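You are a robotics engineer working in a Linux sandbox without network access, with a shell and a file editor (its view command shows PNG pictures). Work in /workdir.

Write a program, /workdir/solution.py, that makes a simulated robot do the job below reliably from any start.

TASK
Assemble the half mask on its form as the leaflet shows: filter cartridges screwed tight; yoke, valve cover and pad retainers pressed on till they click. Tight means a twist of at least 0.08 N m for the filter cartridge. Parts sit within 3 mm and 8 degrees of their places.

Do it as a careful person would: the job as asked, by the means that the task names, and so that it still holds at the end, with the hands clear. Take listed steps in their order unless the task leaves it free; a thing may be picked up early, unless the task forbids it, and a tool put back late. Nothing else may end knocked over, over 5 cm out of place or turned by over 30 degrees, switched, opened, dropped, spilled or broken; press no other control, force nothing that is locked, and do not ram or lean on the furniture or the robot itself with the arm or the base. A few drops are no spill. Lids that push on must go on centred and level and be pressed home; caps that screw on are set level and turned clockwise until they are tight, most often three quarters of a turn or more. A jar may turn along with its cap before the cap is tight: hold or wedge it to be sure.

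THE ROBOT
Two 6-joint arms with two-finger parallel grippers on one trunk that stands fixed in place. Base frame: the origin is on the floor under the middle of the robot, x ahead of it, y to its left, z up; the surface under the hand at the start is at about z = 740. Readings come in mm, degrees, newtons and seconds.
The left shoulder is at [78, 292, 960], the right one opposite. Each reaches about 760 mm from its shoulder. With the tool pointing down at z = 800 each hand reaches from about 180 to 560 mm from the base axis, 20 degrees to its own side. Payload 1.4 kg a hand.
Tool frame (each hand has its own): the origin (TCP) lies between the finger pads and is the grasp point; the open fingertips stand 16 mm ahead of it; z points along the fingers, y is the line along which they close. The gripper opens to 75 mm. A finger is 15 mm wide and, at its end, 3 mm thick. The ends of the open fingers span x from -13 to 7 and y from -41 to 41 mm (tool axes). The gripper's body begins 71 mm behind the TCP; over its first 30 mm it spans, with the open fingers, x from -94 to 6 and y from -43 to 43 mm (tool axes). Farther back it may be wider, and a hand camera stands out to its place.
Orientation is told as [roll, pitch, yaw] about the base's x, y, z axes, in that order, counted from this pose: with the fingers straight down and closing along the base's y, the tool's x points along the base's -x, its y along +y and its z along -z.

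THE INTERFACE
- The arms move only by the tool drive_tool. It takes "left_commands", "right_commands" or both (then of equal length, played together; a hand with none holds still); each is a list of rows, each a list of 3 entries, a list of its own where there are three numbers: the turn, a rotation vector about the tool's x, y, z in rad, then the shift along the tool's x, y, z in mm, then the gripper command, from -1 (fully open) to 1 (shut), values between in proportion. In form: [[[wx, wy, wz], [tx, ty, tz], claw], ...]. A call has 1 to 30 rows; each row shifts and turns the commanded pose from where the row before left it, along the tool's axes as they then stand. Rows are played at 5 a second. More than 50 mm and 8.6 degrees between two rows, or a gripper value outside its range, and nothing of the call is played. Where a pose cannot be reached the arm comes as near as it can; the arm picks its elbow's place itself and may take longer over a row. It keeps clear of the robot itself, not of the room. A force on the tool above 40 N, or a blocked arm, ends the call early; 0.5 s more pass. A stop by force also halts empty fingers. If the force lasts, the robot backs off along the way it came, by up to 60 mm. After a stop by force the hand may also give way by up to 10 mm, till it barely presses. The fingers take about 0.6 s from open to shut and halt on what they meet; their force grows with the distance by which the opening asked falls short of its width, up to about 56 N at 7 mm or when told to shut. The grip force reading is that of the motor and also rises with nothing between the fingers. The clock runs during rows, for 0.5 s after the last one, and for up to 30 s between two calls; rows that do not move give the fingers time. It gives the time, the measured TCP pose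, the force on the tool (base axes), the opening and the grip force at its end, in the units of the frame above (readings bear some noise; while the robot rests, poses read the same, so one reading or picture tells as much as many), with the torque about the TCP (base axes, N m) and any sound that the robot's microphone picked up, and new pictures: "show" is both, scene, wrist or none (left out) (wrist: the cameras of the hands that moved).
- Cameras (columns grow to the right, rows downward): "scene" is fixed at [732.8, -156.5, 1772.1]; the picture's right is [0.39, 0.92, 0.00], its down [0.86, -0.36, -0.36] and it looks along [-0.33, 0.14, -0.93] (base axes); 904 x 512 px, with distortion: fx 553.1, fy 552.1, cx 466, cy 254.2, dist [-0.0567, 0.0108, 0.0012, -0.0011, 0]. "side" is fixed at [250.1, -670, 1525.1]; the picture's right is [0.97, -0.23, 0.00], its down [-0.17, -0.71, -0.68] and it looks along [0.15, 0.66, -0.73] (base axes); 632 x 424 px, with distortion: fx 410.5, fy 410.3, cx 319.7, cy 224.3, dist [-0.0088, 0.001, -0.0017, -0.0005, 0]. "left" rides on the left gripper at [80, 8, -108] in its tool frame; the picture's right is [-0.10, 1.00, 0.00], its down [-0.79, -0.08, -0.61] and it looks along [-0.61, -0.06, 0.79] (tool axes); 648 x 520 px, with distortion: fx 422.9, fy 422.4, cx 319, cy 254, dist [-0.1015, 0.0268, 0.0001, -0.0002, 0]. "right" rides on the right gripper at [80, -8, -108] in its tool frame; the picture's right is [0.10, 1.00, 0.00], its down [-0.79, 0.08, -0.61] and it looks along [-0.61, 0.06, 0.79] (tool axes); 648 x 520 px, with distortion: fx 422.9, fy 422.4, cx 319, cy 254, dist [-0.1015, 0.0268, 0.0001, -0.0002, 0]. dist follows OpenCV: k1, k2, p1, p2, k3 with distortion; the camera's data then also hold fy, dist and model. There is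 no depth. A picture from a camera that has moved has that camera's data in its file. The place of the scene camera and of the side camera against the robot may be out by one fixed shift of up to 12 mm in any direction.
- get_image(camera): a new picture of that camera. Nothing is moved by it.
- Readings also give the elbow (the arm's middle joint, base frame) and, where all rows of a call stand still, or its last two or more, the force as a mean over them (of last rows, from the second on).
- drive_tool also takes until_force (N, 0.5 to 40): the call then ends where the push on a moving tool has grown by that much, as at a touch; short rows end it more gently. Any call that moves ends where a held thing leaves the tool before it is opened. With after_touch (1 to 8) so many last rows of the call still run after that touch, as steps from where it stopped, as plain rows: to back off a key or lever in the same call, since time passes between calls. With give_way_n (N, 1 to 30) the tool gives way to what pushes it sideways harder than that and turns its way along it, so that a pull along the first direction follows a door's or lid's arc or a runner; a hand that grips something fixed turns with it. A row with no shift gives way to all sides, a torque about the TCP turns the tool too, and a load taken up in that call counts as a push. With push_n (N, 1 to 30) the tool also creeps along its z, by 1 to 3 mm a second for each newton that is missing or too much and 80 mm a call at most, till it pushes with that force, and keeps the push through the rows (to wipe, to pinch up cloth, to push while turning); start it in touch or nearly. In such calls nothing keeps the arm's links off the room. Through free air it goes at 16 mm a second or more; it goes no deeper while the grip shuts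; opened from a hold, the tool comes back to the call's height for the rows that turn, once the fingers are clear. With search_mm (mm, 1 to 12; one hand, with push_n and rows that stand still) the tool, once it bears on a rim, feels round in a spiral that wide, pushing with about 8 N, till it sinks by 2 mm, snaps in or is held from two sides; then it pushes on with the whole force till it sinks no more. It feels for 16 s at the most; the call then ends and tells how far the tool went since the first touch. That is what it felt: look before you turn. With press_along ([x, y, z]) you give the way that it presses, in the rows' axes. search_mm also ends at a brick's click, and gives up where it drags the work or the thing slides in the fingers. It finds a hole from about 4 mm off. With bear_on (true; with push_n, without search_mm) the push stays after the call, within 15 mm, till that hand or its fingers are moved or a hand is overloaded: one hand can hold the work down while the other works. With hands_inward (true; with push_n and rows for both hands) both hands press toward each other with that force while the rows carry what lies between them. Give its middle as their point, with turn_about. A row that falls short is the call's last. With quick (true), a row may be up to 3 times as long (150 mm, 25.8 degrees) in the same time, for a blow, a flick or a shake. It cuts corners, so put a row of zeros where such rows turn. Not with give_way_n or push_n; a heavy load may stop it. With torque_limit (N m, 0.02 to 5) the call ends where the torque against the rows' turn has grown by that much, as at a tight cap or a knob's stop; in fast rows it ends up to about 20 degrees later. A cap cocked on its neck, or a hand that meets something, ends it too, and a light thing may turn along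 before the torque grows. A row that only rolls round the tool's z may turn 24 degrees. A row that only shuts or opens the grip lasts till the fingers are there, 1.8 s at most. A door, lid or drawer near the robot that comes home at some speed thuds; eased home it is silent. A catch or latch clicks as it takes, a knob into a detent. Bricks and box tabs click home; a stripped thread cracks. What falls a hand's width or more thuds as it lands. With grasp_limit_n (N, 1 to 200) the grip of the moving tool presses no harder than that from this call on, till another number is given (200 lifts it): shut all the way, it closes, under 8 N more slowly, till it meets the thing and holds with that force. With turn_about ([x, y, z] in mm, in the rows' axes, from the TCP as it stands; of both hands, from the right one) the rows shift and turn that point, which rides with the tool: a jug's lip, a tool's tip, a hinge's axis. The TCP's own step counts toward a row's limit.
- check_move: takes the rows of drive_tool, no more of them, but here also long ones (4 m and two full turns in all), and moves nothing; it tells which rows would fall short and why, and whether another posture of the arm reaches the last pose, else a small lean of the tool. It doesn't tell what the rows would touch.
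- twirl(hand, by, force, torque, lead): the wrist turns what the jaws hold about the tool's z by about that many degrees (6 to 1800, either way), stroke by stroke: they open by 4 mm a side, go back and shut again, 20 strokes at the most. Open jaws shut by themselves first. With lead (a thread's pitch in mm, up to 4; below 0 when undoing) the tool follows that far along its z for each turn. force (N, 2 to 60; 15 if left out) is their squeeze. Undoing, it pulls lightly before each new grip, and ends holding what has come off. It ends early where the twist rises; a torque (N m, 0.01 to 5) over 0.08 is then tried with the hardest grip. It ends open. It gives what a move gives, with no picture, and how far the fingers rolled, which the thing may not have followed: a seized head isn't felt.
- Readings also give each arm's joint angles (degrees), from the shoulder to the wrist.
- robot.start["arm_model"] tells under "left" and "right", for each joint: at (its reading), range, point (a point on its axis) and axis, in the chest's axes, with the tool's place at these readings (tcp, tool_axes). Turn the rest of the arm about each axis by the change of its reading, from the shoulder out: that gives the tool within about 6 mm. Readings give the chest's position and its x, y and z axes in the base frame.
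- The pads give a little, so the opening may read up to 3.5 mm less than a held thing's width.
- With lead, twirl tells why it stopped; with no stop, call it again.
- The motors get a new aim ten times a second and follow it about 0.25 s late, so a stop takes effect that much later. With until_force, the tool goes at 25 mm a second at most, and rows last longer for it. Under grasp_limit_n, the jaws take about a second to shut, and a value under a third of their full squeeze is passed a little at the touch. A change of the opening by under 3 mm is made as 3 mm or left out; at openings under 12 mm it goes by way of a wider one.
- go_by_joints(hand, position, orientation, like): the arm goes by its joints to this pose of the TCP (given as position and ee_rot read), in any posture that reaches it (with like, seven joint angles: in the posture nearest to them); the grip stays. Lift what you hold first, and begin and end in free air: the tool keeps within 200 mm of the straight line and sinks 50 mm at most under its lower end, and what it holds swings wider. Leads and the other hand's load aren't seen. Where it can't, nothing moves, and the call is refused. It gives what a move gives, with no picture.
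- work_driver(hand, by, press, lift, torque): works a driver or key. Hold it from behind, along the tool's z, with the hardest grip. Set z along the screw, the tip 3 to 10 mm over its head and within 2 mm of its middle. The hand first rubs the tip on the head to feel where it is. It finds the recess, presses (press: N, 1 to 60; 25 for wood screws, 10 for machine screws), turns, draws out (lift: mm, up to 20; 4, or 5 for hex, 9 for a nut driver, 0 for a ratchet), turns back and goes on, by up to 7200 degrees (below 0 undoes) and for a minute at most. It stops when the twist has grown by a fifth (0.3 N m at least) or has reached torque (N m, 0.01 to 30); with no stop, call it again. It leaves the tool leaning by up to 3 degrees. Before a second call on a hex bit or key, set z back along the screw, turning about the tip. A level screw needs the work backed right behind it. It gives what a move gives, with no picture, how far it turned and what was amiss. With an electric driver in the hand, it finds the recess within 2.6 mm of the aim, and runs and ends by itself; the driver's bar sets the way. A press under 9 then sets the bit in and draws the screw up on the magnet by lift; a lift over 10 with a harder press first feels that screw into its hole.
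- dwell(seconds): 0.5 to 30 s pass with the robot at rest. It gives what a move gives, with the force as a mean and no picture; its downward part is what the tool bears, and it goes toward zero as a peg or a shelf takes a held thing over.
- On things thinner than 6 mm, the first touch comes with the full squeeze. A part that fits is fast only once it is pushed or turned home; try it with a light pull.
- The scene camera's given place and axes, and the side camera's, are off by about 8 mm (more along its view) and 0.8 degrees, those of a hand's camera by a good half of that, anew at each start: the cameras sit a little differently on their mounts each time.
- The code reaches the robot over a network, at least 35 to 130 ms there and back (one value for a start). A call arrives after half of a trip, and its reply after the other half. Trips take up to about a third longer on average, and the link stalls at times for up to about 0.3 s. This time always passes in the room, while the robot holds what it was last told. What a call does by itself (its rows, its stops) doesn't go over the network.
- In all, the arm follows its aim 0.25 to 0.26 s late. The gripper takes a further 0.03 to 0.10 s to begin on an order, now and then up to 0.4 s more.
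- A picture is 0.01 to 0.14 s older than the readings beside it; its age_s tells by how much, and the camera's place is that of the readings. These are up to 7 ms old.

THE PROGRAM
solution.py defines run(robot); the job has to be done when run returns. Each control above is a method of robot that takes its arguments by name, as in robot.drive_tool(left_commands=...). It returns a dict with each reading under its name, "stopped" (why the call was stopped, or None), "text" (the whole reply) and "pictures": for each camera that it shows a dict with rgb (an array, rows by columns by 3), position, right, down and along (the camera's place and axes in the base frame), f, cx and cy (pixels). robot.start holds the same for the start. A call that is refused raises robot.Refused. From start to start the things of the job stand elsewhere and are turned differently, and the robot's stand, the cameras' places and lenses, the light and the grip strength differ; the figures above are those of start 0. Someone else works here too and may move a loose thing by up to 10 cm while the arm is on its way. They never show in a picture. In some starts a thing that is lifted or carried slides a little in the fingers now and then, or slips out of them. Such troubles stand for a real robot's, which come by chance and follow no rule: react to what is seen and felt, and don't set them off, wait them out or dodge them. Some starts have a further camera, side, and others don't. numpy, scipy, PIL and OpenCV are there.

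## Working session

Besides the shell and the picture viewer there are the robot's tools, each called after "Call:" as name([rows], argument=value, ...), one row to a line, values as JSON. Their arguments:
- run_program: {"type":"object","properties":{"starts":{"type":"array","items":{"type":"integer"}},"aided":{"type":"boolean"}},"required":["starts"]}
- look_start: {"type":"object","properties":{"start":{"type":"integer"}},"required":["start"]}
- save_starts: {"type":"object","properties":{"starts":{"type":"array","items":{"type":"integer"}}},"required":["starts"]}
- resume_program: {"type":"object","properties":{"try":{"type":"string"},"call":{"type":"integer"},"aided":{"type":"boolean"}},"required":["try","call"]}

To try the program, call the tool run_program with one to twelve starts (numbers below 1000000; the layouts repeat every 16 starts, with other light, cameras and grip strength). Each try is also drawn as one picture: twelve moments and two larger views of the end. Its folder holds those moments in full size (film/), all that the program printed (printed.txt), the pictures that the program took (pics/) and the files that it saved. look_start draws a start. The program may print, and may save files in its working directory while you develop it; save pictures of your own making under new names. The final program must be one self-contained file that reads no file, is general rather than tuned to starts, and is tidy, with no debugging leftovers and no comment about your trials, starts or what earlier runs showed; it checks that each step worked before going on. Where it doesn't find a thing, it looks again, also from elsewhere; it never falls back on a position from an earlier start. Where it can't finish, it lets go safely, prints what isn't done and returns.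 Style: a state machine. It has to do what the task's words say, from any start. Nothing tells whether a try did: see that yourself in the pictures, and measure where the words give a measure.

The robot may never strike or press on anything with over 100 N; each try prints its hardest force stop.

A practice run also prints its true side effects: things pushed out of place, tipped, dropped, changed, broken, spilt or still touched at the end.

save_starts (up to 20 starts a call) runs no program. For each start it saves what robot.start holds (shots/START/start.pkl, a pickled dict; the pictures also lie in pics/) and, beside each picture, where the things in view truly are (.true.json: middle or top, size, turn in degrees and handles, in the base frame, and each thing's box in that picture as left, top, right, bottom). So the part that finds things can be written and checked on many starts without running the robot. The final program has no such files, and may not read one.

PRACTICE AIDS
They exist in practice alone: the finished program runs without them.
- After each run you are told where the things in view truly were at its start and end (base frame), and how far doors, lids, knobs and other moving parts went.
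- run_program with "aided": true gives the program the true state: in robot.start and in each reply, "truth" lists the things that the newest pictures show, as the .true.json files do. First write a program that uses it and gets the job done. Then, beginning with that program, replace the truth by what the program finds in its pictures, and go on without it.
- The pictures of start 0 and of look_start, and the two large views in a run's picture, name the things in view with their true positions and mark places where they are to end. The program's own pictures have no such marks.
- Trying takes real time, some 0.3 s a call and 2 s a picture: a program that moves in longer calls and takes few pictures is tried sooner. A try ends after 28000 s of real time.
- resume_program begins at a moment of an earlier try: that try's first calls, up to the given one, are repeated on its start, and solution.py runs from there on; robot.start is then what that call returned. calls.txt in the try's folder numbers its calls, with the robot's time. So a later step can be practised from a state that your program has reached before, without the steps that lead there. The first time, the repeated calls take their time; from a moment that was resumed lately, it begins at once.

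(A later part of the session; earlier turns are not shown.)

```bash
cd /workdir/dev; cat src/s50_map.py src/s55_things.py src/s60_arm.py
```

```text
# ---------------------------------------------------------------- what is known about the room and the arms

class Map:
    """A Kalman filter over the arms' joint offsets, the table's height and the places of standing things."""

    OFFSETS = {"left": slice(0, 6), "right": slice(6, 12)}
    SAG = np.array([0, 0.12, 0.04, 1.0, 0.8, 0]) / 100
    PLAY = np.array([0.2, 0.14, 0.14, 0.2, 0.2, 0.25])

    def __init__(self):
        self.state = np.r_[np.tile([0, -1.0, 0, -0.2, 0, 0], 2), 740.0]
        self.cover = np.diag(np.r_[np.tile([1.0, 1.2, 1.3, 1.8, 1.6, 2.2], 2), 2.5] ** 2)

    @property
    def table(self):
        return self.state[12]

    def joint_error(self, hand, q):
        """True minus read joint angles: fixed offsets, and the sag under the hand's weight."""
        T, axes, points = chain(hand, q)
        levers = (axes * np.cross(apply(T, (-35, 0, -120)) - points, -Z)).sum(1)
        return self.state[self.OFFSETS[hand]] + self.SAG * levers

    def add(self):
        """Room for one more thing: x, y, height over the table, yaw."""
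        self.state, self.cover = np.pad(self.state, (0, 4)), np.pad(self.cover, (0, 4))
        return slice(len(self.state) - 4, len(self.state))

    def put(self, slot, T, doubt):
        self.state[slot] = (*T[:2, 3], T[2, 3] - self.table, yaw_of(T))
        self.cover[slot], self.cover[:, slot] = 0, 0
        self.cover[slot, slot] = np.diag(np.square(doubt))

    def place(self, slot):
        x, y, lift, yaw = self.state[slot]
        return upright((x, y, self.table + lift), yaw)

    def predict(self, view, slot):
        """A thing's pose in a hand camera's frame, its covariance, and its slopes against the state."""
        tool, axes, points = chain(view.hand, view.q + self.joint_error(view.hand, view.q))
        back, place = inv(tool @ view.tool), self.place(slot)
        R, T = back[:3, :3], back @ place
        H = np.zeros((6, len(self.state)))
        joints = -DEG * np.vstack([R @ axes.T, R @ np.cross(axes, place[:3, 3] - points).T])
        H[:, self.OFFSETS[view.hand]] = joints
        H[3:, 12] = R @ Z
        H[:, slot] = np.block([[np.zeros((3, 3)), DEG * R[:, 2:]], [R, np.zeros((3, 1))]])
        noise = (joints * self.PLAY) @ (joints * self.PLAY).T + spread(T, 0.3, (0.2, 0.2, 0.1), 0.5, 0.15)
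        return T, H @ self.cover @ H.T + noise, H

    def learn(self, view, slot, fit):
        T, S, H = self.predict(view, slot)
        gain = self.cover @ H.T @ np.linalg.inv(S)
        self.state += gain @ difference(fit.T, T)
        self.cover -= gain @ (S - fit.covariance) @ gain.T


# ---------------------------------------------------------------- things, grips and obstacles

def raised(T, height):
    return moved(T, Z * height)


def leaning(azimuth, tilt):
    """Tool axes that point `tilt` degrees off the vertical toward `azimuth` and close level."""
    return rot(Z * azimuth * DEG) @ rot(-Y * tilt * DEG) @ DOWN


class Kind:
    """A sort of part. `holds` are (x, y, width, azimuths, cost); the fingertips go `level` mm over its foot."""

    TILTS = np.arange(-25, 59, 3.0)
    AROUND = np.arange(-180, 180, 7.5)

    def __init__(self, name, shape, radius, height, width=0.0, level=0.0, squeeze=20.0, period=0.0, softness=0.0, holds=None, lumps=None):
        self.name, self.shape, self.radius, self.height = name, shape, radius, height
        self.level, self.squeeze, self.period, self.softness = level, squeeze, period, softness
        self.lumps = np.array(lumps or [(0, 0, 0, 0, radius, height)], float)
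        self.grips, self.tilts, self.widths, self.costs = map(np.array, zip(*[
            (self.grip(x, y, azimuth, tilt), tilt, span, cost(azimuth))
            for x, y, span, azimuths, cost in holds or [(0, 0, width, self.AROUND, lambda azimuth: 0)]
            for azimuth in azimuths for tilt in self.TILTS]))

    def grip(self, x, y, azimuth, tilt):
        """The tool's pose in the part's frame, with the fingers' lowest corner just short of (x, y)."""
        R = leaning(azimuth, tilt)
        corner = TIP if tilt >= 0 else TIP - 13.4 * X
        short = np.clip((45 - tilt) / 10, 0, 5) if tilt >= 0 else -4.0
        return pose((x, y, self.level) - R @ corner - short * rot(Z * azimuth * DEG)[:, 0], R)


def port_hold(x, y):
    """Fingers on a port bear the facepiece best where they close along the line to its middle."""
    return x, y, 30.7, Kind.AROUND, lambda azimuth: 10 * abs(np.cos(np.arctan2(y, x) - azimuth * DEG)) ** 2


FORM = Kind("form", form_shape(), 128, 46, period=360, lumps=[(0, 0, *PLATE[:2], 0, 10), (-8, 0, 0, 0, 54, 46), (20, 0, 0, 0, 42, 46)])
FACEPIECE = Kind("facepiece", facepiece_shape(), 67, 67, level=61, squeeze=45, period=360,
                 holds=[port_hold(*at) for at in PORTS.values()],
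                 lumps=[(-8, 0, 0, 0, 60, 42), (20, 0, 0, 0, 47, 42), (-8, 0, 0, 0, 50, 56), (18, 0, 0, 0, 40, 56), (*LUG, 3.3, 7.7, 0, 62)]
                 + [(*at, 0, 0, radius, top) for at in PORTS.values() for radius, top in ((19, 58.6), (15.4, 67))])
YOKE = Kind("yoke", yoke_shape(), 47, 12, level=3.5, squeeze=35, period=180, lumps=[(0, 0, 46, 10, 0, 12)],
            holds=[(x * end, 0, width, (90 + 90 * end,), lambda azimuth, cost=cost: cost)
                   for end in (-1, 1) for x, width, cost in ((0, 14.7, 0), (24, 11.5, 4), (41, 19.8, 9))])
OUTLET = Kind("outlet valve", valve_shape("orange"), 10.5, 16, width=9, level=6, squeeze=20, softness=0.25)
INLET = Kind("inlet valve", valve_shape("yellow"), 10.5, 16, width=9, level=6, squeeze=20, softness=0.25)
COVER = Kind("valve cover", can_shape(19, 24.9, 0.3, "dark", (15.3,)), 19, 25, width=38, level=11, squeeze=25)
CARTRIDGE = Kind("cartridge", cartridge_shape(), 29, 36, width=57.5, level=20, squeeze=25)
PAD = Kind("dust pad", can_shape(22, 9.8, 0.4, "grey"), 22, 10, width=44, level=4.5, squeeze=10, softness=0.2)
RETAINER = Kind("retainer", can_shape(29.5, 13.4, 0.2, "blue", (26.25, 13.7, 12.0)), 29.5, 13.5, width=59, level=4, squeeze=20)


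class Thing:
    """One part: where it stands, and whether it is loose, held or mounted."""

    def __init__(self, kind, room, T, doubt):
        self.kind, self.room, self.slot = kind, room, room.add()
        self.stands(T, doubt)

    def stands(self, T, doubt, lift=0.3, state="loose"):
        self.state = state
        self.room.put(self.slot, T if self.kind.period else pose(T[:3, 3]), (doubt, doubt, lift, 0.6 * doubt * bool(self.kind.period)))

    @property
    def place(self):
        return self.room.place(self.slot)

    def lumps(self):
        """Rounded boxes that stand for this thing: x, y, yaw, half length, half width, radius, top."""
        T, lumps = self.place, self.kind.lumps
        middles = apply(T, np.c_[lumps[:, :2], lumps[:, 5]])
        return np.c_[middles[:, :2], np.full(len(lumps), yaw_of(T)), lumps[:, 2:5], middles[:, 2]]


def hand_points(hand, width):
    """Spheres (x, y, z, radius) on the hand's outside, in the tool frame."""
    points = []
    for side in (-1, 1):
        c = finger_corners(width, side)
        for a, b, n in ((4, 8, 6), (3, 2, 4), (2, 1, 4), (4, 5, 3), (5, 6, 8)):
            points += [(*p, 0) for p in np.linspace(c[a], c[b], n)]
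        points += [(x, side * y, z, 3) for x in (4, -44, -91) for y, z in ((max(width / 2 + 22, 40), -65), (45, -98))]
    points += [(x, y, -68, 3) for x in (4, -91) for y in (-20, 0, 20)]
    points += [(-44, 0, z, 38) for z in (-125, -166, -205)]
    points += [(x, 8 * SIDE[hand], -112, radius) for x, radius in ((20, 8), (40, 8), (60, 8), (83, 17))]
    return np.array(points, float)


def clearances(points, lumps):
    """Distance from spheres (any leading shape, by 4) to the nearest of the lumps."""
    x, y, yaw, length, breadth, radius, top = lumps.T.astype(np.float32)
    points = points.astype(np.float32)
    dx, dy, cos, sin = points[..., :1] - x, points[..., 1:2] - y, np.cos(yaw * DEG), np.sin(yaw * DEG)
    aside = np.hypot(np.maximum(np.abs(dx * cos + dy * sin) - length, 0), np.maximum(np.abs(dy * cos - dx * sin) - breadth, 0)) - radius
    above = points[..., 2:3] - top
    distance = np.where((aside > 0) & (above > 0), np.hypot(aside, above), np.maximum(aside, above))
    return distance.min(-1) - points[..., 3]


def carried(poses, points):
    """Spheres given in the tool frame, at each of the tool's poses."""
    centres = points[:, :3] @ np.swapaxes(poses[..., :3, :3], -1, -2) + poses[..., None, :3, 3]
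    return np.concatenate([centres, np.broadcast_to(points[:, 3:], centres.shape[:-1] + (1,))], -1)


# ---------------------------------------------------------------- moving an arm

class Trouble(Exception):
    """A step did not work out."""


def eased(n):
    """n shares from just above 0 up to 1, slow at both ends."""
    t = np.arange(1, n + 1) / n
    return t - 0.6 * np.sin(2 * np.pi * t) / (2 * np.pi)


def between(A, B, share):
    return pose(A[:3, 3] + share * (B[:3, 3] - A[:3, 3]), A[:3, :3] @ rot(share * rotvec(A[:3, :3].T @ B[:3, :3])))


def apart(A, B):
    """Distance (mm) and angle (degrees) between two poses."""
    return np.linalg.norm(A[:3, 3] - B[:3, 3]), np.linalg.norm(rotvec(A[:3, :3].T @ B[:3, :3])) / DEG


class Arm:
    """One arm, moved in true poses: joint offsets and friction are made up for here."""

    def __init__(self, robot, readings, room, hand):
        self.robot, self.readings, self.room, self.hand = robot, readings, room, hand
        self.aim, self.claw = self.read, -1.0
        self.friction = np.outer((1, -1), (0.17, 0.33, 0.17, 0.2, 0.2, 0.2))
        self.eye, self.eye_doubt = camera_mount(hand), spread(inv(camera_mount(hand)), 0, 0, 5.0, 0.3)
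        self.reply, self.drift = {}, np.eye(4)
        self.load, self.shapes, self.in_hand, self.gripped = None, [], np.eye(4), np.eye(4)

    def reading(self, name):
        return self.readings[f"{self.hand}_{name}"]

    @property
    def read(self):
        return pose(self.reading("position"), Rotation.from_euler("xyz", self.reading("ee_rot"), degrees=True).as_matrix() @ DOWN)

    @property
    def q(self):
        """The true joint angles."""
        q = joints_for(self.hand, self.read)
        return q + self.room.joint_error(self.hand, q)

    @property
    def tool(self):
        return chain(self.hand, self.q)[0]

    @property
    def width(self):
        return self.reading("grip_width")

    def call(self, control, **arguments):
        self.reply = getattr(self.robot, control)(**arguments)
        self.readings.update(self.reply)
        return self.reply

    def play(self, aims, **options):
        """Send aims (in the motors' own terms) as rows; gives the reason of an early stop, if any."""
        rows = []
        for aim in aims:
            distance, angle = apart(self.aim, aim)
            count = int(max(distance / 48, angle / 8.3)) + 1
            for T in [between(self.aim, aim, (k + 1) / count) for k in range(count)]:
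                step, self.aim = inv(self.aim) @ T, T
                rows.append([rotvec(step).tolist(), step[:3, 3].tolist(), float(self.claw)])
        for first in range(0, len(rows), 30):
            reply = self.call("drive_tool", **{self.hand + "_commands": rows[first:first + 30]}, **options)
            stop = reply["stopped"] or next((key for key in reply if "out of reach" in key), None)
            if stop:
                self.aim = self.read
                return stop
        return None

    def follow(self, path, pushes=None, relax=True, **options):
        """Follow true joint angles. Each joint is led by its friction while it turns, and by what `pushes` (degrees) add."""
        now, slack_lead = joints_for(self.hand, self.read), self.friction.mean(0)
        lead, aims = slack_lead, []
        for q, push in zip(path, np.zeros_like(path) if pushes is None else pushes):
            wanted = q - self.room.joint_error(self.hand, q - self.room.joint_error(self.hand, q))
            step = np.where(np.abs(wanted - now) > 0.02, wanted - now, 0)
            lead, now = np.where(step > 0, self.friction[0], np.where(step < 0, self.friction[1], lead)), now + step
            aims.append(now + lead + push)
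        aims += [aims[-1]] * 2 + [now + slack_lead] * relax
        return self.play([chain(self.hand, np.clip(q, LIMITS[:, 0] + 0.3, LIMITS[:, 1] - 0.3))[0] for q in aims], **options)

    def work(self, steps, point, **options):
        """Go through (pose, force) steps, one a row; the soft joints are led so far that `point` (tool frame) pushes with that force."""
        path, pushes = joints_for(self.hand, inv(self.drift) @ np.array([T for T, _ in steps])), []
        if np.isnan(path).any():
            raise Trouble("a pose is out of reach")
        for q, (_, force) in zip(path, steps):
            T, axes, points = chain(self.hand, q)
            pushes.append(np.cross(axes, apply(T, point) - points) @ force / 1000 / STIFFNESS / DEG)
        return self.follow(path, np.array(pushes), relax=False, **options)

    def seen_tool(self):
        """The tool's pose as corrected by the latest picture."""
        return self.drift @ self.tool

    def load_points(self):
        """Spheres round the held thing, in the tool frame."""
        if not self.load:
            return np.zeros((0, 4))
        x, y, length, breadth, radius, _ = self.load.kind.lumps[0]
        ring = [(x + (length + radius) * np.cos(a), y + (breadth + radius) * np.sin(a), 0) for a in np.arange(12) * np.pi / 6]
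        return np.c_[apply(self.in_hand, ring), np.zeros(12)]

    def line(self, start, end, speed):
        """Joint angles along the straight way between two poses, about `speed` mm a row apart."""
        distance, angle = apart(start, end)
        return joints_for(self.hand, np.array([between(start, end, s) for s in eased(int(max(distance, 6 * angle) / speed * 1.3) + 1)]))

    def move(self, T, speed=15.0, **options):
        path = self.line(self.tool, inv(self.drift) @ T, speed)
        if np.isnan(path).any():
            raise Trouble("a pose is out of reach")
        return self.follow(path, **options)

    def creep(self, T, point, speed=1.5, **options):
        """A slow move that gets `point` (tool frame) right and leaves joints at rest where their share is tiny."""
        path, q = self.line(self.tool, inv(self.drift) @ T, speed), self.q
        if np.isnan(path).any():
            raise Trouble("a pose is out of reach")
        end, axes, points = chain(self.hand, path[-1])
        levers, spared = np.cross(axes, apply(end, point) - points) * DEG, np.zeros(6)
        spared[4:] = (q - path[-1])[4:] * (np.abs(q - path[-1])[4:] < 0.7)
        spared[:3] = -np.linalg.solve(levers[:3].T, spared[4:] @ levers[4:])
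        if abs(path[-1, 0] + spared[0] - q[0]) * np.linalg.norm(levers[0]) < 0.4:
            spared[0] = q[0] - path[-1, 0]
        return self.follow(path + spared * eased(len(path))[:, None], **options)

    def settle(self, T, within=0.6, tries=4):
        for _ in range(tries):
            self.creep(T, TIP, speed=max(1.5, apart(self.seen_tool(), T)[0] / 8))
            if np.linalg.norm(apply(self.seen_tool(), TIP) - apply(T, TIP)) < within:
                break

    def grip(self, width, **options):
        """Set the opening (mm) without moving the arm."""
        self.claw = float(np.clip(1 - 2 * width / 75.5, -1, 1))
        return self.play([self.aim] * 3, **options)

    def view(self):
        """A new picture from this hand, with the joint readings that belong to it."""
        picture = Picture(self.robot.get_image(camera=self.hand)["pictures"][self.hand])
        picture.hand, picture.q = self.hand, joints_for(self.hand, picture.pose @ inv(camera_mount(self.hand)))
        if self.width > 60 and np.trace(self.eye_doubt[3:, 3:]) > 0.02:
            self.find_eye(picture)
        picture.mask_hand(self.eye, self.width)
        return picture

    def find_eye(self, picture):
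        """Place the camera on the hand by the outline of the open fingers."""
        unknown = np.trace(self.eye_doubt[3:, 3:]) > 9
        fit = Fit(picture, fingers_shape(self.hand, self.width), inv(self.eye), self.eye_doubt,
                  search=56 * unknown, reaches=(20, 12, 7, 4, 3) if unknown else (4, 3))
        if fit.score > 0.7:
            self.eye, self.eye_doubt = inv(fit.T), fit.covariance
        return fit
```

```bash
cd /workdir/dev; cat src/s70_bench.py src/s80_plan.py dbg.py x0.py
```

```text
# ---------------------------------------------------------------- looking, reaching and carrying

class Bench:
    """The two arms at the table, with everything that is known to stand on it."""

    STAND = (0, 0, 0, 168, 435, 0, 858)
    CRUISE = 82.0

    def __init__(self, robot):
        self.robot, self.room = robot, Map()
        readings = dict(robot.start)
        self.arms = {hand: Arm(robot, readings, self.room, hand) for hand in SIDE}
        self.things, self.clutter = [], [self.STAND]

    # ---- free space

    def lumps(self, without=()):
        return np.vstack([self.clutter] + [t.lumps() for t in self.things if t.state != "held" and t not in without])

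    def room_for(self, arm, poses, width, without=(), load=None):
        """Clearance (mm) of the hand, and of what it holds, at each pose. The fingertips may come down to the table."""
        points = hand_points(arm.hand, width)
        spheres = carried(poses, points if load is None else np.vstack([points, load]))
        lumps = self.lumps(without)
        middle, size = poses[:, :2, 3].mean(0), np.ptp(poses[:, :2, 3], axis=0).max() + 260
        lumps = lumps[np.hypot(*(lumps[:, :2] - middle).T) < size + np.hypot(*lumps[:, 3:5].T) + lumps[:, 5]]
        gaps = np.concatenate([clearances(part, lumps).min(-1) for part in np.array_split(spheres, len(poses) // 150 + 1)])
        upper = points[:, 2] < -30
        return np.minimum(gaps, (spheres[:, :len(points)][:, upper, 2] - points[upper, 3]).min(-1) - self.room.table)

    def comfort(self, arm, poses, width, without=(), rise=30.0):
        """How well an arm takes each pose and comes down to it; below zero where it cannot."""
        offsets = self.room.state[Map.OFFSETS[arm.hand]]
        above = poses.copy()
        above[:, 2, 3] += rise
        q = joints_for(arm.hand, poses)
        free = np.minimum(slack(q - offsets), slack(joints_for(arm.hand, above) - offsets) + 1.5) - 2
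        score, fit = np.full(len(poses), -99.0), free > 0
        if fit.any():
            gap = np.minimum(self.room_for(arm, poses[fit], width, without), self.room_for(arm, above[fit], width, without)) - 3
            least = np.minimum(free[fit], gap * 1.5)
            score[fit] = np.where(least > 0, 1 + 14 * np.tanh(least / 14) + 4 * np.exp(-(q[fit, 5] / 60) ** 2), -99)
        return score

    def travel(self, arm, T, without=(), speed=40.0):
        """Go to a pose by rising, swinging over at a safe height and coming down."""
        start, load = arm.tool, arm.load_points()
        points = np.vstack([hand_points(arm.hand, arm.width), load])
        offsets = self.room.state[Map.OFFSETS[arm.hand]]

        def via(end, height, inward):
            spheres = carried(end, points)
            lift = max(0.0, self.room.table + height - (spheres[:, 2] - spheres[:, 3]).min())
            out = unit((end[:3, 3] - waist(arm.hand)) * (1, 1, 0))
            options = [turned(moved(end, Z * lift - out * inward * k), np.cross(out, Z) * lean * DEG, end[:3, 3] + Z * lift)
                       for k, lean in ((1, 0), (1, 15), (1, 30)) ] + [moved(end, Z * lift - out * d) for d in (15, 30, 60, 100)]
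            return next((V for V in options if slack(joints_for(arm.hand, V) - offsets) > 0.5), None)

        best = (-1e9, None)
        for height, inward in itertools.product((self.CRUISE, 125, 160, 200), (0, -40, 50)):
            first, last = via(start, height, inward), via(T, height, inward)
            if first is None or last is None:
                continue
            qa, qb = joints_for(arm.hand, first), joints_for(arm.hand, last)
            swing_over = qa + (qb - qa) * eased(int(max(apart(first, last)[0], 5 * np.abs(qb - qa).max()) / speed * 1.3) + 1)[:, None]
            legs = [arm.line(start, first, 25), swing_over, arm.line(last, T, 25)]
            path = np.vstack(legs)
            if np.isnan(path).any() or slack(path - offsets).min() < min(0, slack(arm.q - offsets)):
                continue
            poses = np.array([chain(arm.hand, q)[0] for q in path])
            gaps = self.room_for(arm, poses, arm.width, without, load)
            ends = self.room_for(arm, np.array([start, T]), arm.width, without, load)
            wanted = np.minimum(22, np.minimum(*[gap - 2 + 0.15 * np.linalg.norm(poses[:, :3, 3] - end[:3, 3], axis=1)
                                                 for gap, end in zip(ends, (start, T))]))
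            over = carried(poses[len(legs[0]):][:len(swing_over)], points)
            margin = min((gaps - wanted).min(), (over[..., 2] - over[..., 3]).min() - self.room.table - self.CRUISE + 10)
            best = max(best, (margin, path), key=lambda option: option[0])
            if margin >= 0:
                break
        if best[0] < -8:
            raise Trouble("no free way there")
        stop = arm.follow(best[1])
        if stop:
            raise Trouble(f"the arm was stopped: {stop}")

    def park(self, arm):
        T = pose((290, 400 * SIDE[arm.hand], 960), leaning(20 * SIDE[arm.hand], 20))
        if apart(arm.tool, T)[0] > 25:
            self.travel(arm, T)

    def use(self, hand):
        """The arm of that hand, with the other one out of its way."""
        self.park(next(arm for arm in self.arms.values() if arm.hand != hand))
        return self.arms[hand]

    # ---- sight

    def hiders(self, view, arm, thing, T):
        """Other things that may stand between the camera and a thing at T (camera frame)."""
        back = inv(arm.seen_tool() @ view.tool)
        others = [(t.kind, back @ t.place) for t in self.things if t is not thing and t.state != "held"]
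        if arm.load and arm.load is not thing:
            others.append((arm.load.kind, inv(view.tool) @ arm.in_hand))

        def in_the_way(kind, place):
            (a, ra), (b, rb) = [(apply(P, Z * k.height / 2), np.hypot(k.radius, k.height / 2)) for k, P in ((kind, place), (thing.kind, T))]
            da, db = np.linalg.norm(a), np.linalg.norm(b)
            return da - ra < db + rb and np.arccos(np.clip(a @ b / da / db, -1, 1)) < ra / da + rb / db

        return [(kind.shape, place) for kind, place in others if in_the_way(kind, place)]

    def see(self, arm, view, thing, least=0.55):
        """Fit a standing thing in a hand's picture. A good fit corrects the map and the arm's drift."""
        T, S, _ = self.room.predict(view, thing.slot)
        reach = int(min(70, 3 * np.sqrt(S[3, 3] + S[4, 4]) * view.focal[0] / max(T[2, 3], 60)))
        fit = Fit(view, thing.kind.shape, T, S, search=max(reach, 6), hiders=self.hiders(view, arm, thing, T))
        if fit.score < least or fit.count < 20 or fit.surprise > 6:
            return None
        self.room.learn(view, thing.slot, fit)
        arm.drift = thing.place @ inv(fit.T) @ inv(chain(arm.hand, view.q + self.room.joint_error(arm.hand, view.q))[0] @ view.tool)
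        return fit

    def see_load(self, arm, view):
        """Fit the held thing, which tells how it lies in the hand. A slip makes for a wider search."""
        kind, back = arm.load.kind, inv(view.tool)
        hiders, best = self.hiders(view, arm, arm.load, back @ arm.in_hand), None
        for guess, shift, turn in ((arm.gripped, 0.7, 2), (arm.in_hand, 2, 5), (arm.in_hand, 5, 10)):
            T = back @ guess
            S = spread(T, shift, np.multiply((1, 1, bool(kind.period)), turn))
            fits = [Fit(view, shape, T, S, int(7 * shift), hiders, back @ arm.in_hand, (7, 4, 3) if shift < 1 else (12, 8, 5, 3)) for shape in arm.shapes]
            fit, shape = max(zip(fits, arm.shapes), key=lambda pair: pair[0].score)
            if fit.count >= 15 and fit.score > (best.score + 0.06 if best else 0.55):
                best, arm.shapes = fit, [shape]
                if shift > 1:
                    arm.gripped = view.tool @ fit.T
            if best and best.score > 0.62 and best.surprise < 3:
                break
        if best:
            arm.in_hand = view.tool @ best.T
        return best

    # ---- taking up

    def opening(self, width):
        return min(75.0, width + 23)

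    def takes(self, arm, kind, place, without):
        """The comfort of each of a kind's grips with the part at `place`."""
        score = np.zeros(len(kind.grips))
        for width in np.unique(kind.widths):
            some = kind.widths == width
            score[some] = self.comfort(arm, place @ kind.grips[some], self.opening(width), without)
        return score

    def pick(self, arm, thing, index):
        kind, grip, width = thing.kind, thing.kind.grips[index], thing.kind.widths[index]
        arm.grip(self.opening(width), grasp_limit_n=kind.squeeze)
        over = kind.height - kind.level
        for rise in (over + 60, over + 40, over + 25):
            if slack(joints_for(arm.hand, raised(thing.place @ grip, rise)) - self.room.state[Map.OFFSETS[arm.hand]]) > 1:
                break
        self.travel(arm, raised(thing.place @ grip, rise))
        for height in (over + 9, 0):
            if not self.see(arm, arm.view(), thing):
                raise Trouble(f"the {kind.name} is not where it was")
            arm.settle(raised(thing.place @ grip, height + 1), within=1.5)
        for _ in range(3):
            if not self.see(arm, arm.view(), thing) or apart(arm.seen_tool(), thing.place @ grip)[0] < 1.2:
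                break
            arm.settle(thing.place @ grip, within=0.8)
        arm.in_hand = inv(arm.seen_tool()) @ thing.place
        arm.grip(0, grasp_limit_n=kind.squeeze)
        arm.in_hand[1, 3] = inv(grip)[1, 3]
        arm.load, arm.gripped, thing.state = thing, arm.in_hand, "held"
        arm.shapes = [kind.shape.squashed(arm.in_hand[1, :3], share) for share in np.arange(1, 0.999 - kind.softness, -0.025)]
        arm.move(raised(arm.seen_tool(), 25), speed=8)
        return self.see_load(arm, arm.view())


# ---------------------------------------------------------------- choosing a grip

class Plan:
    """One arm carries a part by one grip, and sets it down turned by `turn` degrees from the goal's own axes."""

    def __init__(self, score=-99.0, arm=None, grip=0, turn=0.0):
        self.score, self.arm, self.grip, self.turn = score, arm, grip, turn


def plan_carry(bench, thing, start, goal, base=None, leans=(0,)):
    """The best single carry from `start` to `goal`; `leans` are the rolls about its own x that the part may arrive with."""
    kind, best = thing.kind, Plan()
    for arm in bench.arms.values():
        take = bench.takes(arm, kind, start, [thing])
        if take.max() < 0:
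            continue

        def give(turn):
            return np.max([bench.takes(arm, kind, goal @ upright((0, 0, 0), turn) @ pose(turn=rot(X * lean * DEG)), [thing, base]) - 0.4 * abs(lean)
                           for lean in leans], 0)

        if kind.period:
            gives = [(turn, give(turn)) for turn in np.arange(0, 360, kind.period)]
        else:
            straight = give(0).reshape(len(Kind.AROUND), -1)
            gives = [(turn - Kind.AROUND[0], np.roll(straight, -k, 0).ravel()) for k, turn in enumerate(Kind.AROUND)]
        for turn, there in gives:
            score = np.minimum(take, there) + 0.25 * (take + there) - kind.costs - 0.12 * np.abs(kind.tilts - 12) - 0.04 * np.maximum(kind.tilts - 30, 0) ** 2
            if score.max() > best.score:
                best = Plan(score.max(), arm, score.argmax(), turn)
    return best


# ---- debugging hooks (development only)
import pickle, time
np.set_printoptions(suppress=True, precision=2, linewidth=200)
DBG = dict(n=0, view=None, im=None, log=open('log.txt', 'w'), t0=time.time(), keep=True, mot=[], calls=0)
def log(*a):
    print(*a, file=DBG['log']); DBG['log'].flush()
def _flush():
    if DBG['im'] is not None: cv2.imwrite('v%03d.jpg' % (DBG['n'] - 1), DBG['im'][::-1, ::-1, ::-1], [1, 88])
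_view = Arm.view
def view_(self):
    raw = {}
    get = self.robot.get_image
    class R:
        def get_image(s, **k):
            raw.update(get(**k)); return raw
    robot, self.robot = self.robot, R()
    try: v = _view(self)
    finally: self.robot = robot
    DBG['truth'] = raw.get('truth')
    v.n = DBG['n']; DBG['n'] += 1; DBG['view'] = v
    DBG['im'] = cv2.resize((255 * (v.rgb / 255).clip(0, 1) ** .7).astype(np.uint8), None, fx=2, fy=2, interpolation=cv2.INTER_CUBIC); _flush()
    if DBG['keep']: pickle.dump(dict(data=raw['pictures'][self.hand], eye=self.eye, width=self.width, hand=self.hand, truth=raw.get('truth'), in_hand=self.in_hand, load=self.load and self.load.kind.name, tool=self.seen_tool()), open('v%03d.pkl' % v.n, 'wb'))
    return v
Arm.view = view_
_fit = Fit.__init__
def fit_(self, picture, shape, *a, **k):
    _fit(self, picture, shape, *a, **k)
    if picture is DBG['view'] and self.count:
        for q, h in zip(self.outline.pixels, self.hits):
            cv2.circle(DBG['im'], tuple(np.rint((q * 2 + .5) * 4).astype(int)), 4, (0, 255, 0) if h > .5 else (255, 0, 0), -1, cv2.LINE_AA, 2)
        _flush()
    DBG['fit'] = self
Fit.__init__ = fit_
def fs(r=None): f = r or DBG['fit']; return 'score %.2f n %d surprise %.1f sd %s' % (f.score, f.count, getattr(f, 'surprise', 0), np.sqrt(np.diag(f.covariance))[3:])
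_see = Bench.see
def see_(self, arm, view, thing, *a, **k):
    r = _see(self, arm, view, thing, *a, **k)
    log('  v%03d see' % view.n, thing.kind.name, 'OK' if r else 'FAIL', fs(), 'at', thing.place[:3, 3], '%.1f' % yaw_of(thing.place), 'drift', arm.seen_tool()[:3, 3] - arm.tool[:3, 3]); return r
Bench.see = see_
_sl = Bench.see_load
def sl_(self, arm, view, *a, **k):
    old = arm.in_hand.copy(); r = _sl(self, arm, view, *a, **k)
    log('  v%03d load' % view.n, arm.load.kind.name, 'OK' if r else 'FAIL', fs(r), 'moved', arm.in_hand[:3, 3] - old[:3, 3], rotvec(arm.in_hand @ inv(old)) / DEG, 'w %.1f' % arm.width); return r
Bench.see_load = sl_
_call = Arm.call
def call_(self, control, **a):
    r = _call(self, control, **a)
    DBG['mot'].append((self.hand, self.aim.copy(), self.read, self.reading('force'), self.reading('wrist_torque'), self.reading('joint angles'), self.width, self.reading('finger_force'), r['stopped']))
    pickle.dump(DBG['mot'], open('mot.pkl', 'wb'))
    if r['stopped']: log('  t=%.0f STOPPED' % r['t'], r['stopped'])
    extra = {k: v for k, v in r.items() if k not in ('pictures', 'text', 'truth', 't', 'stopped', 'stops so far') and not k.startswith(('left_', 'right_', 'chest', 'left joints', 'right joints'))}
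    if extra: log('  t=%.0f reply' % r['t'], extra)
    return r
Arm.call = call_
def truth(name, near=None):
    T = [t for t in DBG.get('truth') or [] if name in t['name']]
    if near is not None: T = sorted(T, key=lambda t: np.linalg.norm(np.array(t['centre'][:2]) - near[:2]))[:1]
    return [(t['centre'], t['yaw'], t['tilt'], t['foot_top_z']) for t in T]

class Counting:
    def __init__(self, robot): self.r = robot; self.start = robot.start; self.Refused = robot.Refused
    def __getattr__(self, name):
        f = getattr(self.r, name)
        def g(**k):
            r = f(**k); DBG['calls'] += 1; return r
        return g
ARMF = ('aim', 'claw', 'friction', 'eye', 'eye_doubt', 'drift', 'in_hand', 'gripped')
def save(b, tag):
    ix = lambda t: None if t is None else b.things.index(t)
    d = dict(state=b.room.state, cover=b.room.cover, clutter=b.clutter, calls=DBG['calls'], things=[(t.kind.name, t.slot, t.state) for t in b.things],
             arms={h: dict({k: getattr(a, k) for k in ARMF}, load=ix(a.load)) for h, a in b.arms.items()}, readings={k: v for k, v in b.arms['left'].readings.items() if k != 'pictures'},
             seats=[ix(s.part) for s in getattr(b, 'seats', [])])
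    pickle.dump(d, open('state_%s.pkl' % tag, 'wb')); log('== saved', tag, 'call', DBG['calls'], 'cpu %.0f wall %.0f' % (time.process_time(), time.time() - DBG['t0']))
def restore(b, path):
    d = pickle.load(open(path, 'rb')); kinds = {k.name: k for k in globals().values() if isinstance(k, Kind)}
    b.things = [Thing(kinds[n], b.room, np.eye(4), 1) for n, _, _ in d['things']]
    for t, (_, slot, state) in zip(b.things, d['things']): t.slot, t.state = slot, state
    b.room.state, b.room.cover, b.clutter, DBG['calls'] = d['state'], d['cover'], d['clutter'], d['calls']
    b.arms['left'].readings.update(d['readings'])
    for h, a in b.arms.items():
        for k in ARMF: setattr(a, k, d['arms'][h].get(k, np.eye(4)))
        a.load = None if d['arms'][h]['load'] is None else b.things[d['arms'][h]['load']]
    return d
_restore = restore
def restore(b, path):
    d = _restore(b, path)
    for a in b.arms.values():
        if a.load: a.shapes = [a.load.kind.shape.squashed(a.in_hand[1, :3], share) for share in np.arange(1, 0.999 - a.load.kind.softness, -0.025)]
    return d

FORMS = {0:(554,-22),1:(532,-112),2:(546,-124),3:(550,-127),4:(535,-17),5:(554,180),6:(554,-118),7:(549,-170),8:(539,1),9:(533,-123),10:(562,-86),11:(579,-159),12:(529,-10),13:(559,-76),14:(554,80),15:(552,-23)}
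FACES = [(0, 589, 153), (1, 506, 289), (2, 633, 300), (3, 572, 56), (4, 514, 200), (5, 326, 177), (6, 584, 98), (7, 614, 17), (8, 717, 336), (9, 576, 127), (10, 548, 155), (11, 697, 179), (12, 552, 253), (13, 603, 138), (14, 381, 169), (15, 318, -46)]
NAMES = {'mask facepiece': FACEPIECE, 'strap yoke': YOKE, 'outlet valve': OUTLET, 'inlet valve': INLET, 'valve cover': COVER, 'filter cartridge': CARTRIDGE, 'dust pad': PAD, 'pad retainer': RETAINER}
def aided_bench(robot, cls=None):
    b = (cls or Bench)(robot)
    for t in robot.start['truth']:
        if t['name'] not in NAMES: continue
        k = NAMES[t['name']]
        if any(np.linalg.norm(o.place[:2, 3] - t['centre'][:2]) < 3 for o in b.things): continue
        b.things.append(Thing(k, b.room, upright((*t['centre'][:2], 740), t['yaw'] + 90 * (k is FACEPIECE)), 6))
    f = [t for t in b.things if t.kind is FACEPIECE][0].place
    s = min(FACES, key=lambda a: np.hypot(a[1] - f[0, 3], a[2] - f[1, 3]))[0]
    b.things.append(Thing(FORM, b.room, upright((*FORMS[s], 740)), 15))
    b.clutter += [(700 + 12 * i + 100, 30, 0, 100, 400, 0, 740 + 21.6 * (i + 1)) for i in range(12)]
    return b
def of(b, kind): return [t for t in b.things if t.kind is kind]
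def survey(b):
    form = of(b, FORM)[0]
    for h in ('right', 'left'):
        a = b.use(h); c = form.place[:3, 3]; out = unit((c - waist(h)) * (1, 1, 0)); az = np.arctan2(out[1], out[0]) / DEG
        for daz, tilt, back, z in ((0, 10, 110, 130), (-30, 0, 150, 150), (30, 20, 120, 115)):
            R = leaning(az + daz, tilt); T = pose(c - rot(Z * daz * DEG) @ out * back + Z * z, R)
            if slack(joints_for(h, T)) < 3: continue
            b.travel(a, T); v = a.view()
            for t in sorted(b.things, key=lambda t: -t.kind.radius):
                if v.shows(apply(inv(v.pose), t.place[:3, 3])[None])[0]: b.see(a, v, t)
        log(h, 'eye', a.eye[:3, 3], 'offsets', b.room.state[:13], np.sqrt(np.diag(b.room.cover))[:13])
```

```bash
cd /workdir/dev; cat x2.py x4.py x5.py x6.py x7.py vv.py dv2.py build.sh; tail -5 ../runs/020_start0/calls.txt
```

```text
def look(b, a, base, goal, name):
    v = a.view(); b.see(a, v, base); b.see_load(a, v)
    E = inv(goal()) @ a.seen_tool() @ a.in_hand
    log('rel', E[:3,3], rotvec(E)/DEG, truth(name, a.tool[:3,3]), a.reading('force'), 'w %.1f' % a.width)
    return E
def reach(b, a, T):
    off = b.room.state[Map.OFFSETS[a.hand]]
    for lean in sorted(np.arange(-20, 21, 1.0), key=abs):
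        P = T @ pose(turn=rot(X * lean * DEG)) @ inv(a.in_hand)
        if slack(joints_for(a.hand, P) - off) > 3: return P
    raise Trouble('reach')
def run(robot):
    robot = Counting(robot)
    b = aided_bench(robot); survey(b)
    face, form, yoke = of(b, FACEPIECE)[0], of(b, FORM)[0], of(b, YOKE)[0]
    p = plan_carry(b, face, face.place, raised(form.place, 10), form); log('plan', p.score, p.arm.hand, FACEPIECE.tilts[p.grip])
    a = b.use(p.arm.hand); b.pick(a, face, p.grip)
    goal = lambda: raised(form.place, 10)
    b.travel(a, raised(goal(), 60) @ inv(a.in_hand))
    for h in (40, 15, 3, -3):
        look(b, a, form, goal, 'face'); a.move(raised(goal(), h) @ inv(a.in_hand), speed=6)
    a.grip(48); a.load=None; face.stands(goal(), 2, 1, 'mounted')
    a.move(raised(a.seen_tool(), 30)); v = a.view(); b.see(a, v, form); b.see(a, v, face)
    save(b, 'face')
    seat = lambda turn=0: face.place @ upright((*LUG, 55), 90 + turn)
    p = plan_carry(b, yoke, yoke.place, seat(), face, np.arange(-16, 17, 4)); log('plan', p.score, p.arm.hand, YOKE.tilts[p.grip], YOKE.costs[p.grip], p.turn)
    a = b.use(p.arm.hand); b.pick(a, yoke, p.grip); log(truth('yoke'))
    goal = lambda: seat(p.turn)
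    b.travel(a, reach(b, a, raised(goal(), 30)))
    for h in (14, 10, 10, 10):
        look(b, a, face, goal, 'yoke'); a.move(reach(b, a, raised(goal(), h)), speed=5)
    save(b, 'over')
    for h in (5, 2, -2, -6, -12, -20):
        look(b, a, face, goal, 'yoke'); a.move(reach(b, a, raised(goal(), h)), speed=4)
    look(b, a, face, goal, 'yoke')
    save(b, 'end')
def look(b, a, base, goal):
    v = a.view(); b.see(a, v, base); b.see_load(a, v)
    return inv(goal()) @ a.seen_tool() @ a.in_hand
def trials(b, a, base, goal, mouth, cap, name, n=8, modes=('plain', 'hook')):
    rng = np.random.default_rng(1)
    fwd = unit(-a.tool[:3, 0] * (1, 1, 0)); side = np.cross(Z, fwd)
    def at(h, off=np.zeros(3), lean=0): G = moved(raised(goal(), h), off); return turned(G, -side * lean * DEG, G[:3, 3]) @ inv(a.in_hand)
    def rel(E): p = goal()[:3, :3] @ E[:3, 3]; return np.array([p @ fwd, p @ side, p[2], lean_of(E)])
    for mode in modes:
      for k in range(n):
        off = (fwd * rng.uniform(-1, 1) + side * rng.uniform(-1, 1)) * (0 if k < 2 else 1.3)
        if mode == 'plain':
            a.move(at(mouth + 8, off)); look(b, a, base, goal); a.move(at(mouth + 2, off), speed=4); E0 = look(b, a, base, goal)
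            a.move(at(-1, off), speed=3); E1 = look(b, a, base, goal)
            T = at(-1, off); a.work([(T, -Z * .5 + min(1.2, .15 * i, .4 * (15 - i)) * (fwd * np.cos(i * 1.3) + side * np.sin(i * 1.3))) for i in range(16)], a.in_hand[:3, 3]); E2 = look(b, a, base, goal)
            log('TRIAL', mode, rel(E0), rel(E1), rel(E2), truth(name, a.tool[:3, 3]))
        else:
            u = fwd * (1 if cap else -1); lean = 9
            a.move(at(mouth + 10, off - 2 * u, lean)); look(b, a, base, goal); a.move(at(mouth + 4, off - 2 * u, lean), speed=4); E0 = look(b, a, base, goal)
            st = [(at(mouth + h, off - 2 * u, lean), -Z * f) for h, f in ((3, 0), (1.5, 0), (.5, .3), (0, .6), (0, .6))]
            st += [(at(mouth - 1, off, lean), -Z * .6 + u * f) for f in (.4, .8, 1.2, 1.2)]
            st += [(at(mouth - 1 - (mouth - 1) * s, off, lean * (1 - s)), -Z * (.6 + s) + u * 1.2 * (1 - s * s)) for s in np.linspace(.2, 1, 5)]
            a.work(st, a.in_hand[:3, 3]); E1 = look(b, a, base, goal)
            log('TRIAL', mode, rel(E0), rel(E1), truth(name, a.tool[:3, 3]))
def run(robot):
    robot = Counting(robot)
    b = Bench(robot); restore(b, '/workdir/runs/013_start0/state_face.pkl')
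    face, part = of(b, FACEPIECE)[0], of(b, OUTLET)[0]
    seat = lambda turn=0: face.place @ upright((*PORTS['chin'], 62.8), turn)
    p = plan_carry(b, part, part.place, seat(), face); log('plan', p.score, p.arm.hand, part.kind.tilts[p.grip], p.turn)
    a = b.use(p.arm.hand); b.pick(a, part, p.grip); log(truth('outlet'))
    goal = lambda: seat(p.turn)
    b.travel(a, raised(goal(), 25) @ inv(a.in_hand)); look(b, a, face, goal); save(b, 'valve')
    trials(b, a, face, goal, 4.2, False, 'outlet')
    a.grip(20); a.load = None; a.move(raised(a.seen_tool(), 30)); a.view(); log(truth('outlet'), truth('face'))
def look(b, a, base, goal):
    v = a.view(); b.see(a, v, base)
    if a.load: b.see_load(a, v)
    return inv(goal()) @ a.seen_tool() @ a.in_hand
def reach(b, a, T):
    off = b.room.state[Map.OFFSETS[a.hand]]
    for lean in sorted(np.arange(-25, 26, 1.0), key=abs):
        P = T @ pose(turn=rot(X * lean * DEG))
        if min(slack(joints_for(a.hand, raised(P, h) @ inv(a.in_hand)) - off) - m for h, m in ((0, 8), (25, 3))) > 0: return lean
    raise Trouble('reach')
def run(robot):
    robot = Counting(robot)
    b = Bench(robot); restore(b, '/workdir/runs/013_start0/state_face.pkl')
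    face, yoke = of(b, FACEPIECE)[0], of(b, YOKE)[0]
    seat = lambda turn=0: face.place @ upright((*LUG, 55), 90 + turn)
    p = plan_carry(b, yoke, yoke.place, seat(), face, np.arange(-20, 21, 4)); log('plan', p.score, p.arm.hand, YOKE.tilts[p.grip], YOKE.costs[p.grip], p.turn)
    a = b.use(p.arm.hand); b.pick(a, yoke, p.grip); log(truth('yoke'))
    goal = lambda: seat(p.turn)
    lean = reach(b, a, goal()); log('lean', lean)
    def at(h, off=np.zeros(3)): return raised(goal(), h) @ pose(off, rot(X * lean * DEG)) @ inv(a.in_hand)
    def rel(E): return np.r_[E[:3, 3], rotvec(E) / DEG]
    b.travel(a, at(25)); look(b, a, face, goal); save(b, 'over')
    rng = np.random.default_rng(2)
    for k in range(10):
        off = np.r_[rng.uniform(-1, 1, 2), 0] * (k > 2)
        a.move(at(15, off)); look(b, a, face, goal); a.move(at(10.5, off), speed=4); E0 = look(b, a, face, goal)
        a.move(at(0, off), speed=3); E1 = look(b, a, face, goal)
        log('TRIAL', rel(E0), rel(E1), truth('yoke'))
        if k > 6 and E1[2, 3] < 5: break
    save(b, 'in')
    for f in (3, 6, 12, 20, 28):
        T = a.seen_tool(); a.work([(T, -Z * f)] * 4, a.in_hand[:3, 3]); E1 = look(b, a, face, goal)
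        log('PRESS', f, rel(E1), truth('yoke'), a.reading('force'))
    a.work([(a.seen_tool(), -Z * f) for f in (20, 10, 4, 0, 0)], a.in_hand[:3, 3])
    a.grip(26); a.load = None; a.move(raised(a.seen_tool(), 15)); a.view(); log(truth('yoke'), truth('face'))
def run(robot):
    robot = Counting(robot)
    b = Bench(robot); restore(b, '/workdir/runs/017_start0/state_over.pkl'); a = b.arms['left']
    a.move(raised(a.seen_tool(), 15)); A = a.aim
    def radial():
        q = joints_for('left', a.read); T, ax, pt = chain('left', q); J = np.c_[np.cross(ax, T[:3, 3] - pt) / 1000, ax].T
        lead = joints_for('left', a.aim) - q; G = -(np.linalg.inv(J).T * STIFFNESS * DEG)[:3]; B = np.linalg.inv(J)[:, :3] / 1000 / DEG
        d = np.linalg.solve(G @ B, np.array(a.reading('force')) - G @ lead)
        return d @ unit(pt[3] - pt[1])
    for name, rows in (('0', [A]), ('2x.3', [raised(A, .3), A]), ('2x1', [raised(A, 1), A]), ('2x3', [raised(A, 3), A]), ('2x10', [raised(A, 10), A]), ('2x30', [raised(A, 30), A]),
                       ('20x.3', [raised(A, .3 * min(k, 20 - k)) for k in range(1, 21)]), ('20x1', [raised(A, min(k, 20 - k)) for k in range(1, 21)]), ('rot2', [A @ pose(turn=rot(Z * .035)), A])):
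        r = [radial()]
        for k in range(14): a.play(rows + [A]); r.append(radial())
        log(name, 'sd of change %.2f' % np.sqrt(np.mean(np.diff(r) ** 2)), np.array(r))
exec(open('/workdir/dev/x5.py').read().split('def run')[0])
def run(robot):
    robot = Counting(robot)
    b = Bench(robot); restore(b, '/workdir/runs/017_start0/state_over.pkl'); a = b.arms['left']; a.friction = b.arms['right'].friction = Arm(robot, a.readings, b.room, 'left').friction
    face, yoke = of(b, FACEPIECE)[0], of(b, YOKE)[0]
    goal = lambda: face.place @ upright((*LUG, 53), 90)
    lean = -16
    def at(h, off=np.array([-.3, -.4, 0])): return raised(goal(), h) @ pose(off, rot(X * lean * DEG)) @ inv(a.in_hand)
    def rel(E): return np.r_[E[:3, 3], rotvec(E) / DEG]
    look(b, a, face, goal)
    for k in range(12):
        for n in range(5):
            a.creep(at(15), a.in_hand[:3, 3]); E0 = look(b, a, face, goal); log('  hover', rel(E0)[:3])
            if np.hypot(*(E0[:2, 3] - (-.3, -.4))) < .7: break
        a.creep(at(1), a.in_hand[:3, 3], relax=False); E1 = look(b, a, face, goal)
        log('TRIAL', rel(E0), rel(E1), truth('yoke'))
        if k > 6 and E1[2, 3] < 6.5: break
    a.grip(24); a.load = None; yoke.stands(goal(), 1, 2, 'mounted'); a.move(raised(a.seen_tool(), 25), speed=4); v = a.view(); b.see(a, v, face); b.see(a, v, yoke); log(truth('yoke'), inv(face.place) @ yoke.place)
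    save(b, 'set')
    a = b.use('right'); a.grip(0, grasp_limit_n=20)
    for at_, az, tilt in (((400, -470, 0), -20, 8), ((560, -330, 0), 0, 22), ((560, -400, 0), -10, 40)):
        R = leaning(az, tilt); T = pose(np.array(at_) + Z * b.room.table - R @ TIP, R)
        b.travel(a, raised(T, 20))
        a.call('go_by_joints', hand='right', position=a.read[:3, 3].tolist(), orientation=a.reading('ee_rot')); a.aim = a.read
        a.move(raised(T, -3), speed=3); T = a.seen_tool(); f0 = 0
        for f in (6, 10, 14, 18, 22, 26, 30, 34):
            stop = a.work([(T, -Z * g) for g in np.linspace(f0, f, 5)[1:]], TIP); f0 = f
            log('PRESS', f, a.read[:3, 3], a.reading('force'), joints_for('right', a.aim) - joints_for('right', a.read), '%.0f mm %.0f deg' % apart(a.aim, a.read))
            if stop: break
        else: a.work([(T, -Z * g) for g in np.linspace(f0, 0, 10)[1:]], TIP)
        a.move(raised(T, 30))
import sys,cv2,numpy as np,glob
from mont import mont
# vv.py run n1 n2 ... [crop x0,y0,x1,y1] [cols]
run=glob.glob('/workdir/runs/%s*'%sys.argv[1])[0]; a=sys.argv[2:]; crop=None; cols=2; sc=None
for x in list(a):
    if ',' in x: crop=list(map(int,x.split(','))); a.remove(x)
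    elif x.startswith('c'): cols=int(x[1:]); a.remove(x)
    elif x.startswith('s'): sc=float(x[1:]); a.remove(x)
ims=[cv2.imread(run+'/v%03d.jpg'%int(n))[:,:,::-1] for n in a]
if crop: ims=[i[crop[1]:crop[3],crop[0]:crop[2]] for i in ims]
cols=min(cols,len(ims))
mont(ims,cols,'/tmp/v.png',sc or min(1.0,1400/cols/ims[0].shape[1]),a)
import glob,pickle,json,os,sys,time
for f in sorted(glob.glob('/workdir/dev/src/s*.py')): exec(compile(open(f).read(), f, 'exec'))
from mont import mont, snaps
np.set_printoptions(suppress=True, precision=2, linewidth=220)
def plot(series,out,W=900,H=260,cols=2):
    ims=[]
    for name,ys in series:
        im=np.full((H,W,3),255,np.uint8); lo=min(np.min(y) for y in ys); hi=max(np.max(y) for y in ys)+1e-9
        for y,c in zip(ys,((0,0,255),(255,0,0),(0,150,0),(0,0,0))):
            p=np.c_[np.arange(len(y))*(W-20)/len(y)+10,H-10-(np.array(y)-lo)/(hi-lo)*(H-30)].astype(np.int32); cv2.polylines(im,[p],False,c,1,cv2.LINE_AA)
            for q in p: cv2.circle(im,tuple(q),2,c,-1)
        cv2.putText(im,'%s  %.2f..%.2f'%(name,lo,hi),(5,15),0,.5,(0,0,0),1); ims.append(im)
    mont(ims,cols,out)
def loadv(run,n):
    d=pickle.load(open(glob.glob('/workdir/runs/%s*/v%03d.pkl'%(run,n))[0],'rb')); p=Picture(d['data']); p.mask_hand(d['eye'],d['width']); return d,p
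def zoom(p,centre,half=50,k=6,fits=(),pts=()):
    u,v=np.rint(centre).astype(int); x0,y0=max(0,u-half),max(0,v-half)
    im=cv2.resize((255*(p.rgb[y0:y0+2*half,x0:x0+2*half]/255).clip(0,1)**.7).astype(np.uint8),None,fx=k,fy=k,interpolation=cv2.INTER_CUBIC)
    for f in fits:
        if f.count:
            for q,h in zip(f.outline.pixels,f.hits): cv2.circle(im,tuple(np.rint(((q-(x0,y0)+.5)*k-.5)*4).astype(int)),6,(0,255,0) if h>.5 else (0,0,255),-1,cv2.LINE_AA,2)
    for q in pts: cv2.circle(im,tuple(np.rint(((q-(x0,y0)+.5)*k-.5)*4).astype(int)),5,(0,255,255),-1,cv2.LINE_AA,2)
    return im[::-1,::-1]
#!/bin/bash
# usage: build.sh extra.py ...   (concatenates src + extras)
cd /workdir/dev; cat src/s*.py "$@" > ../solution.py; python -c "import ast;ast.parse(open('/workdir/solution.py').read())"
162 271.5 s drive_tool
163 273.3 s drive_tool
164 275.1 s drive_tool
165 277.4 s drive_tool
166 279.2 s drive_tool
```

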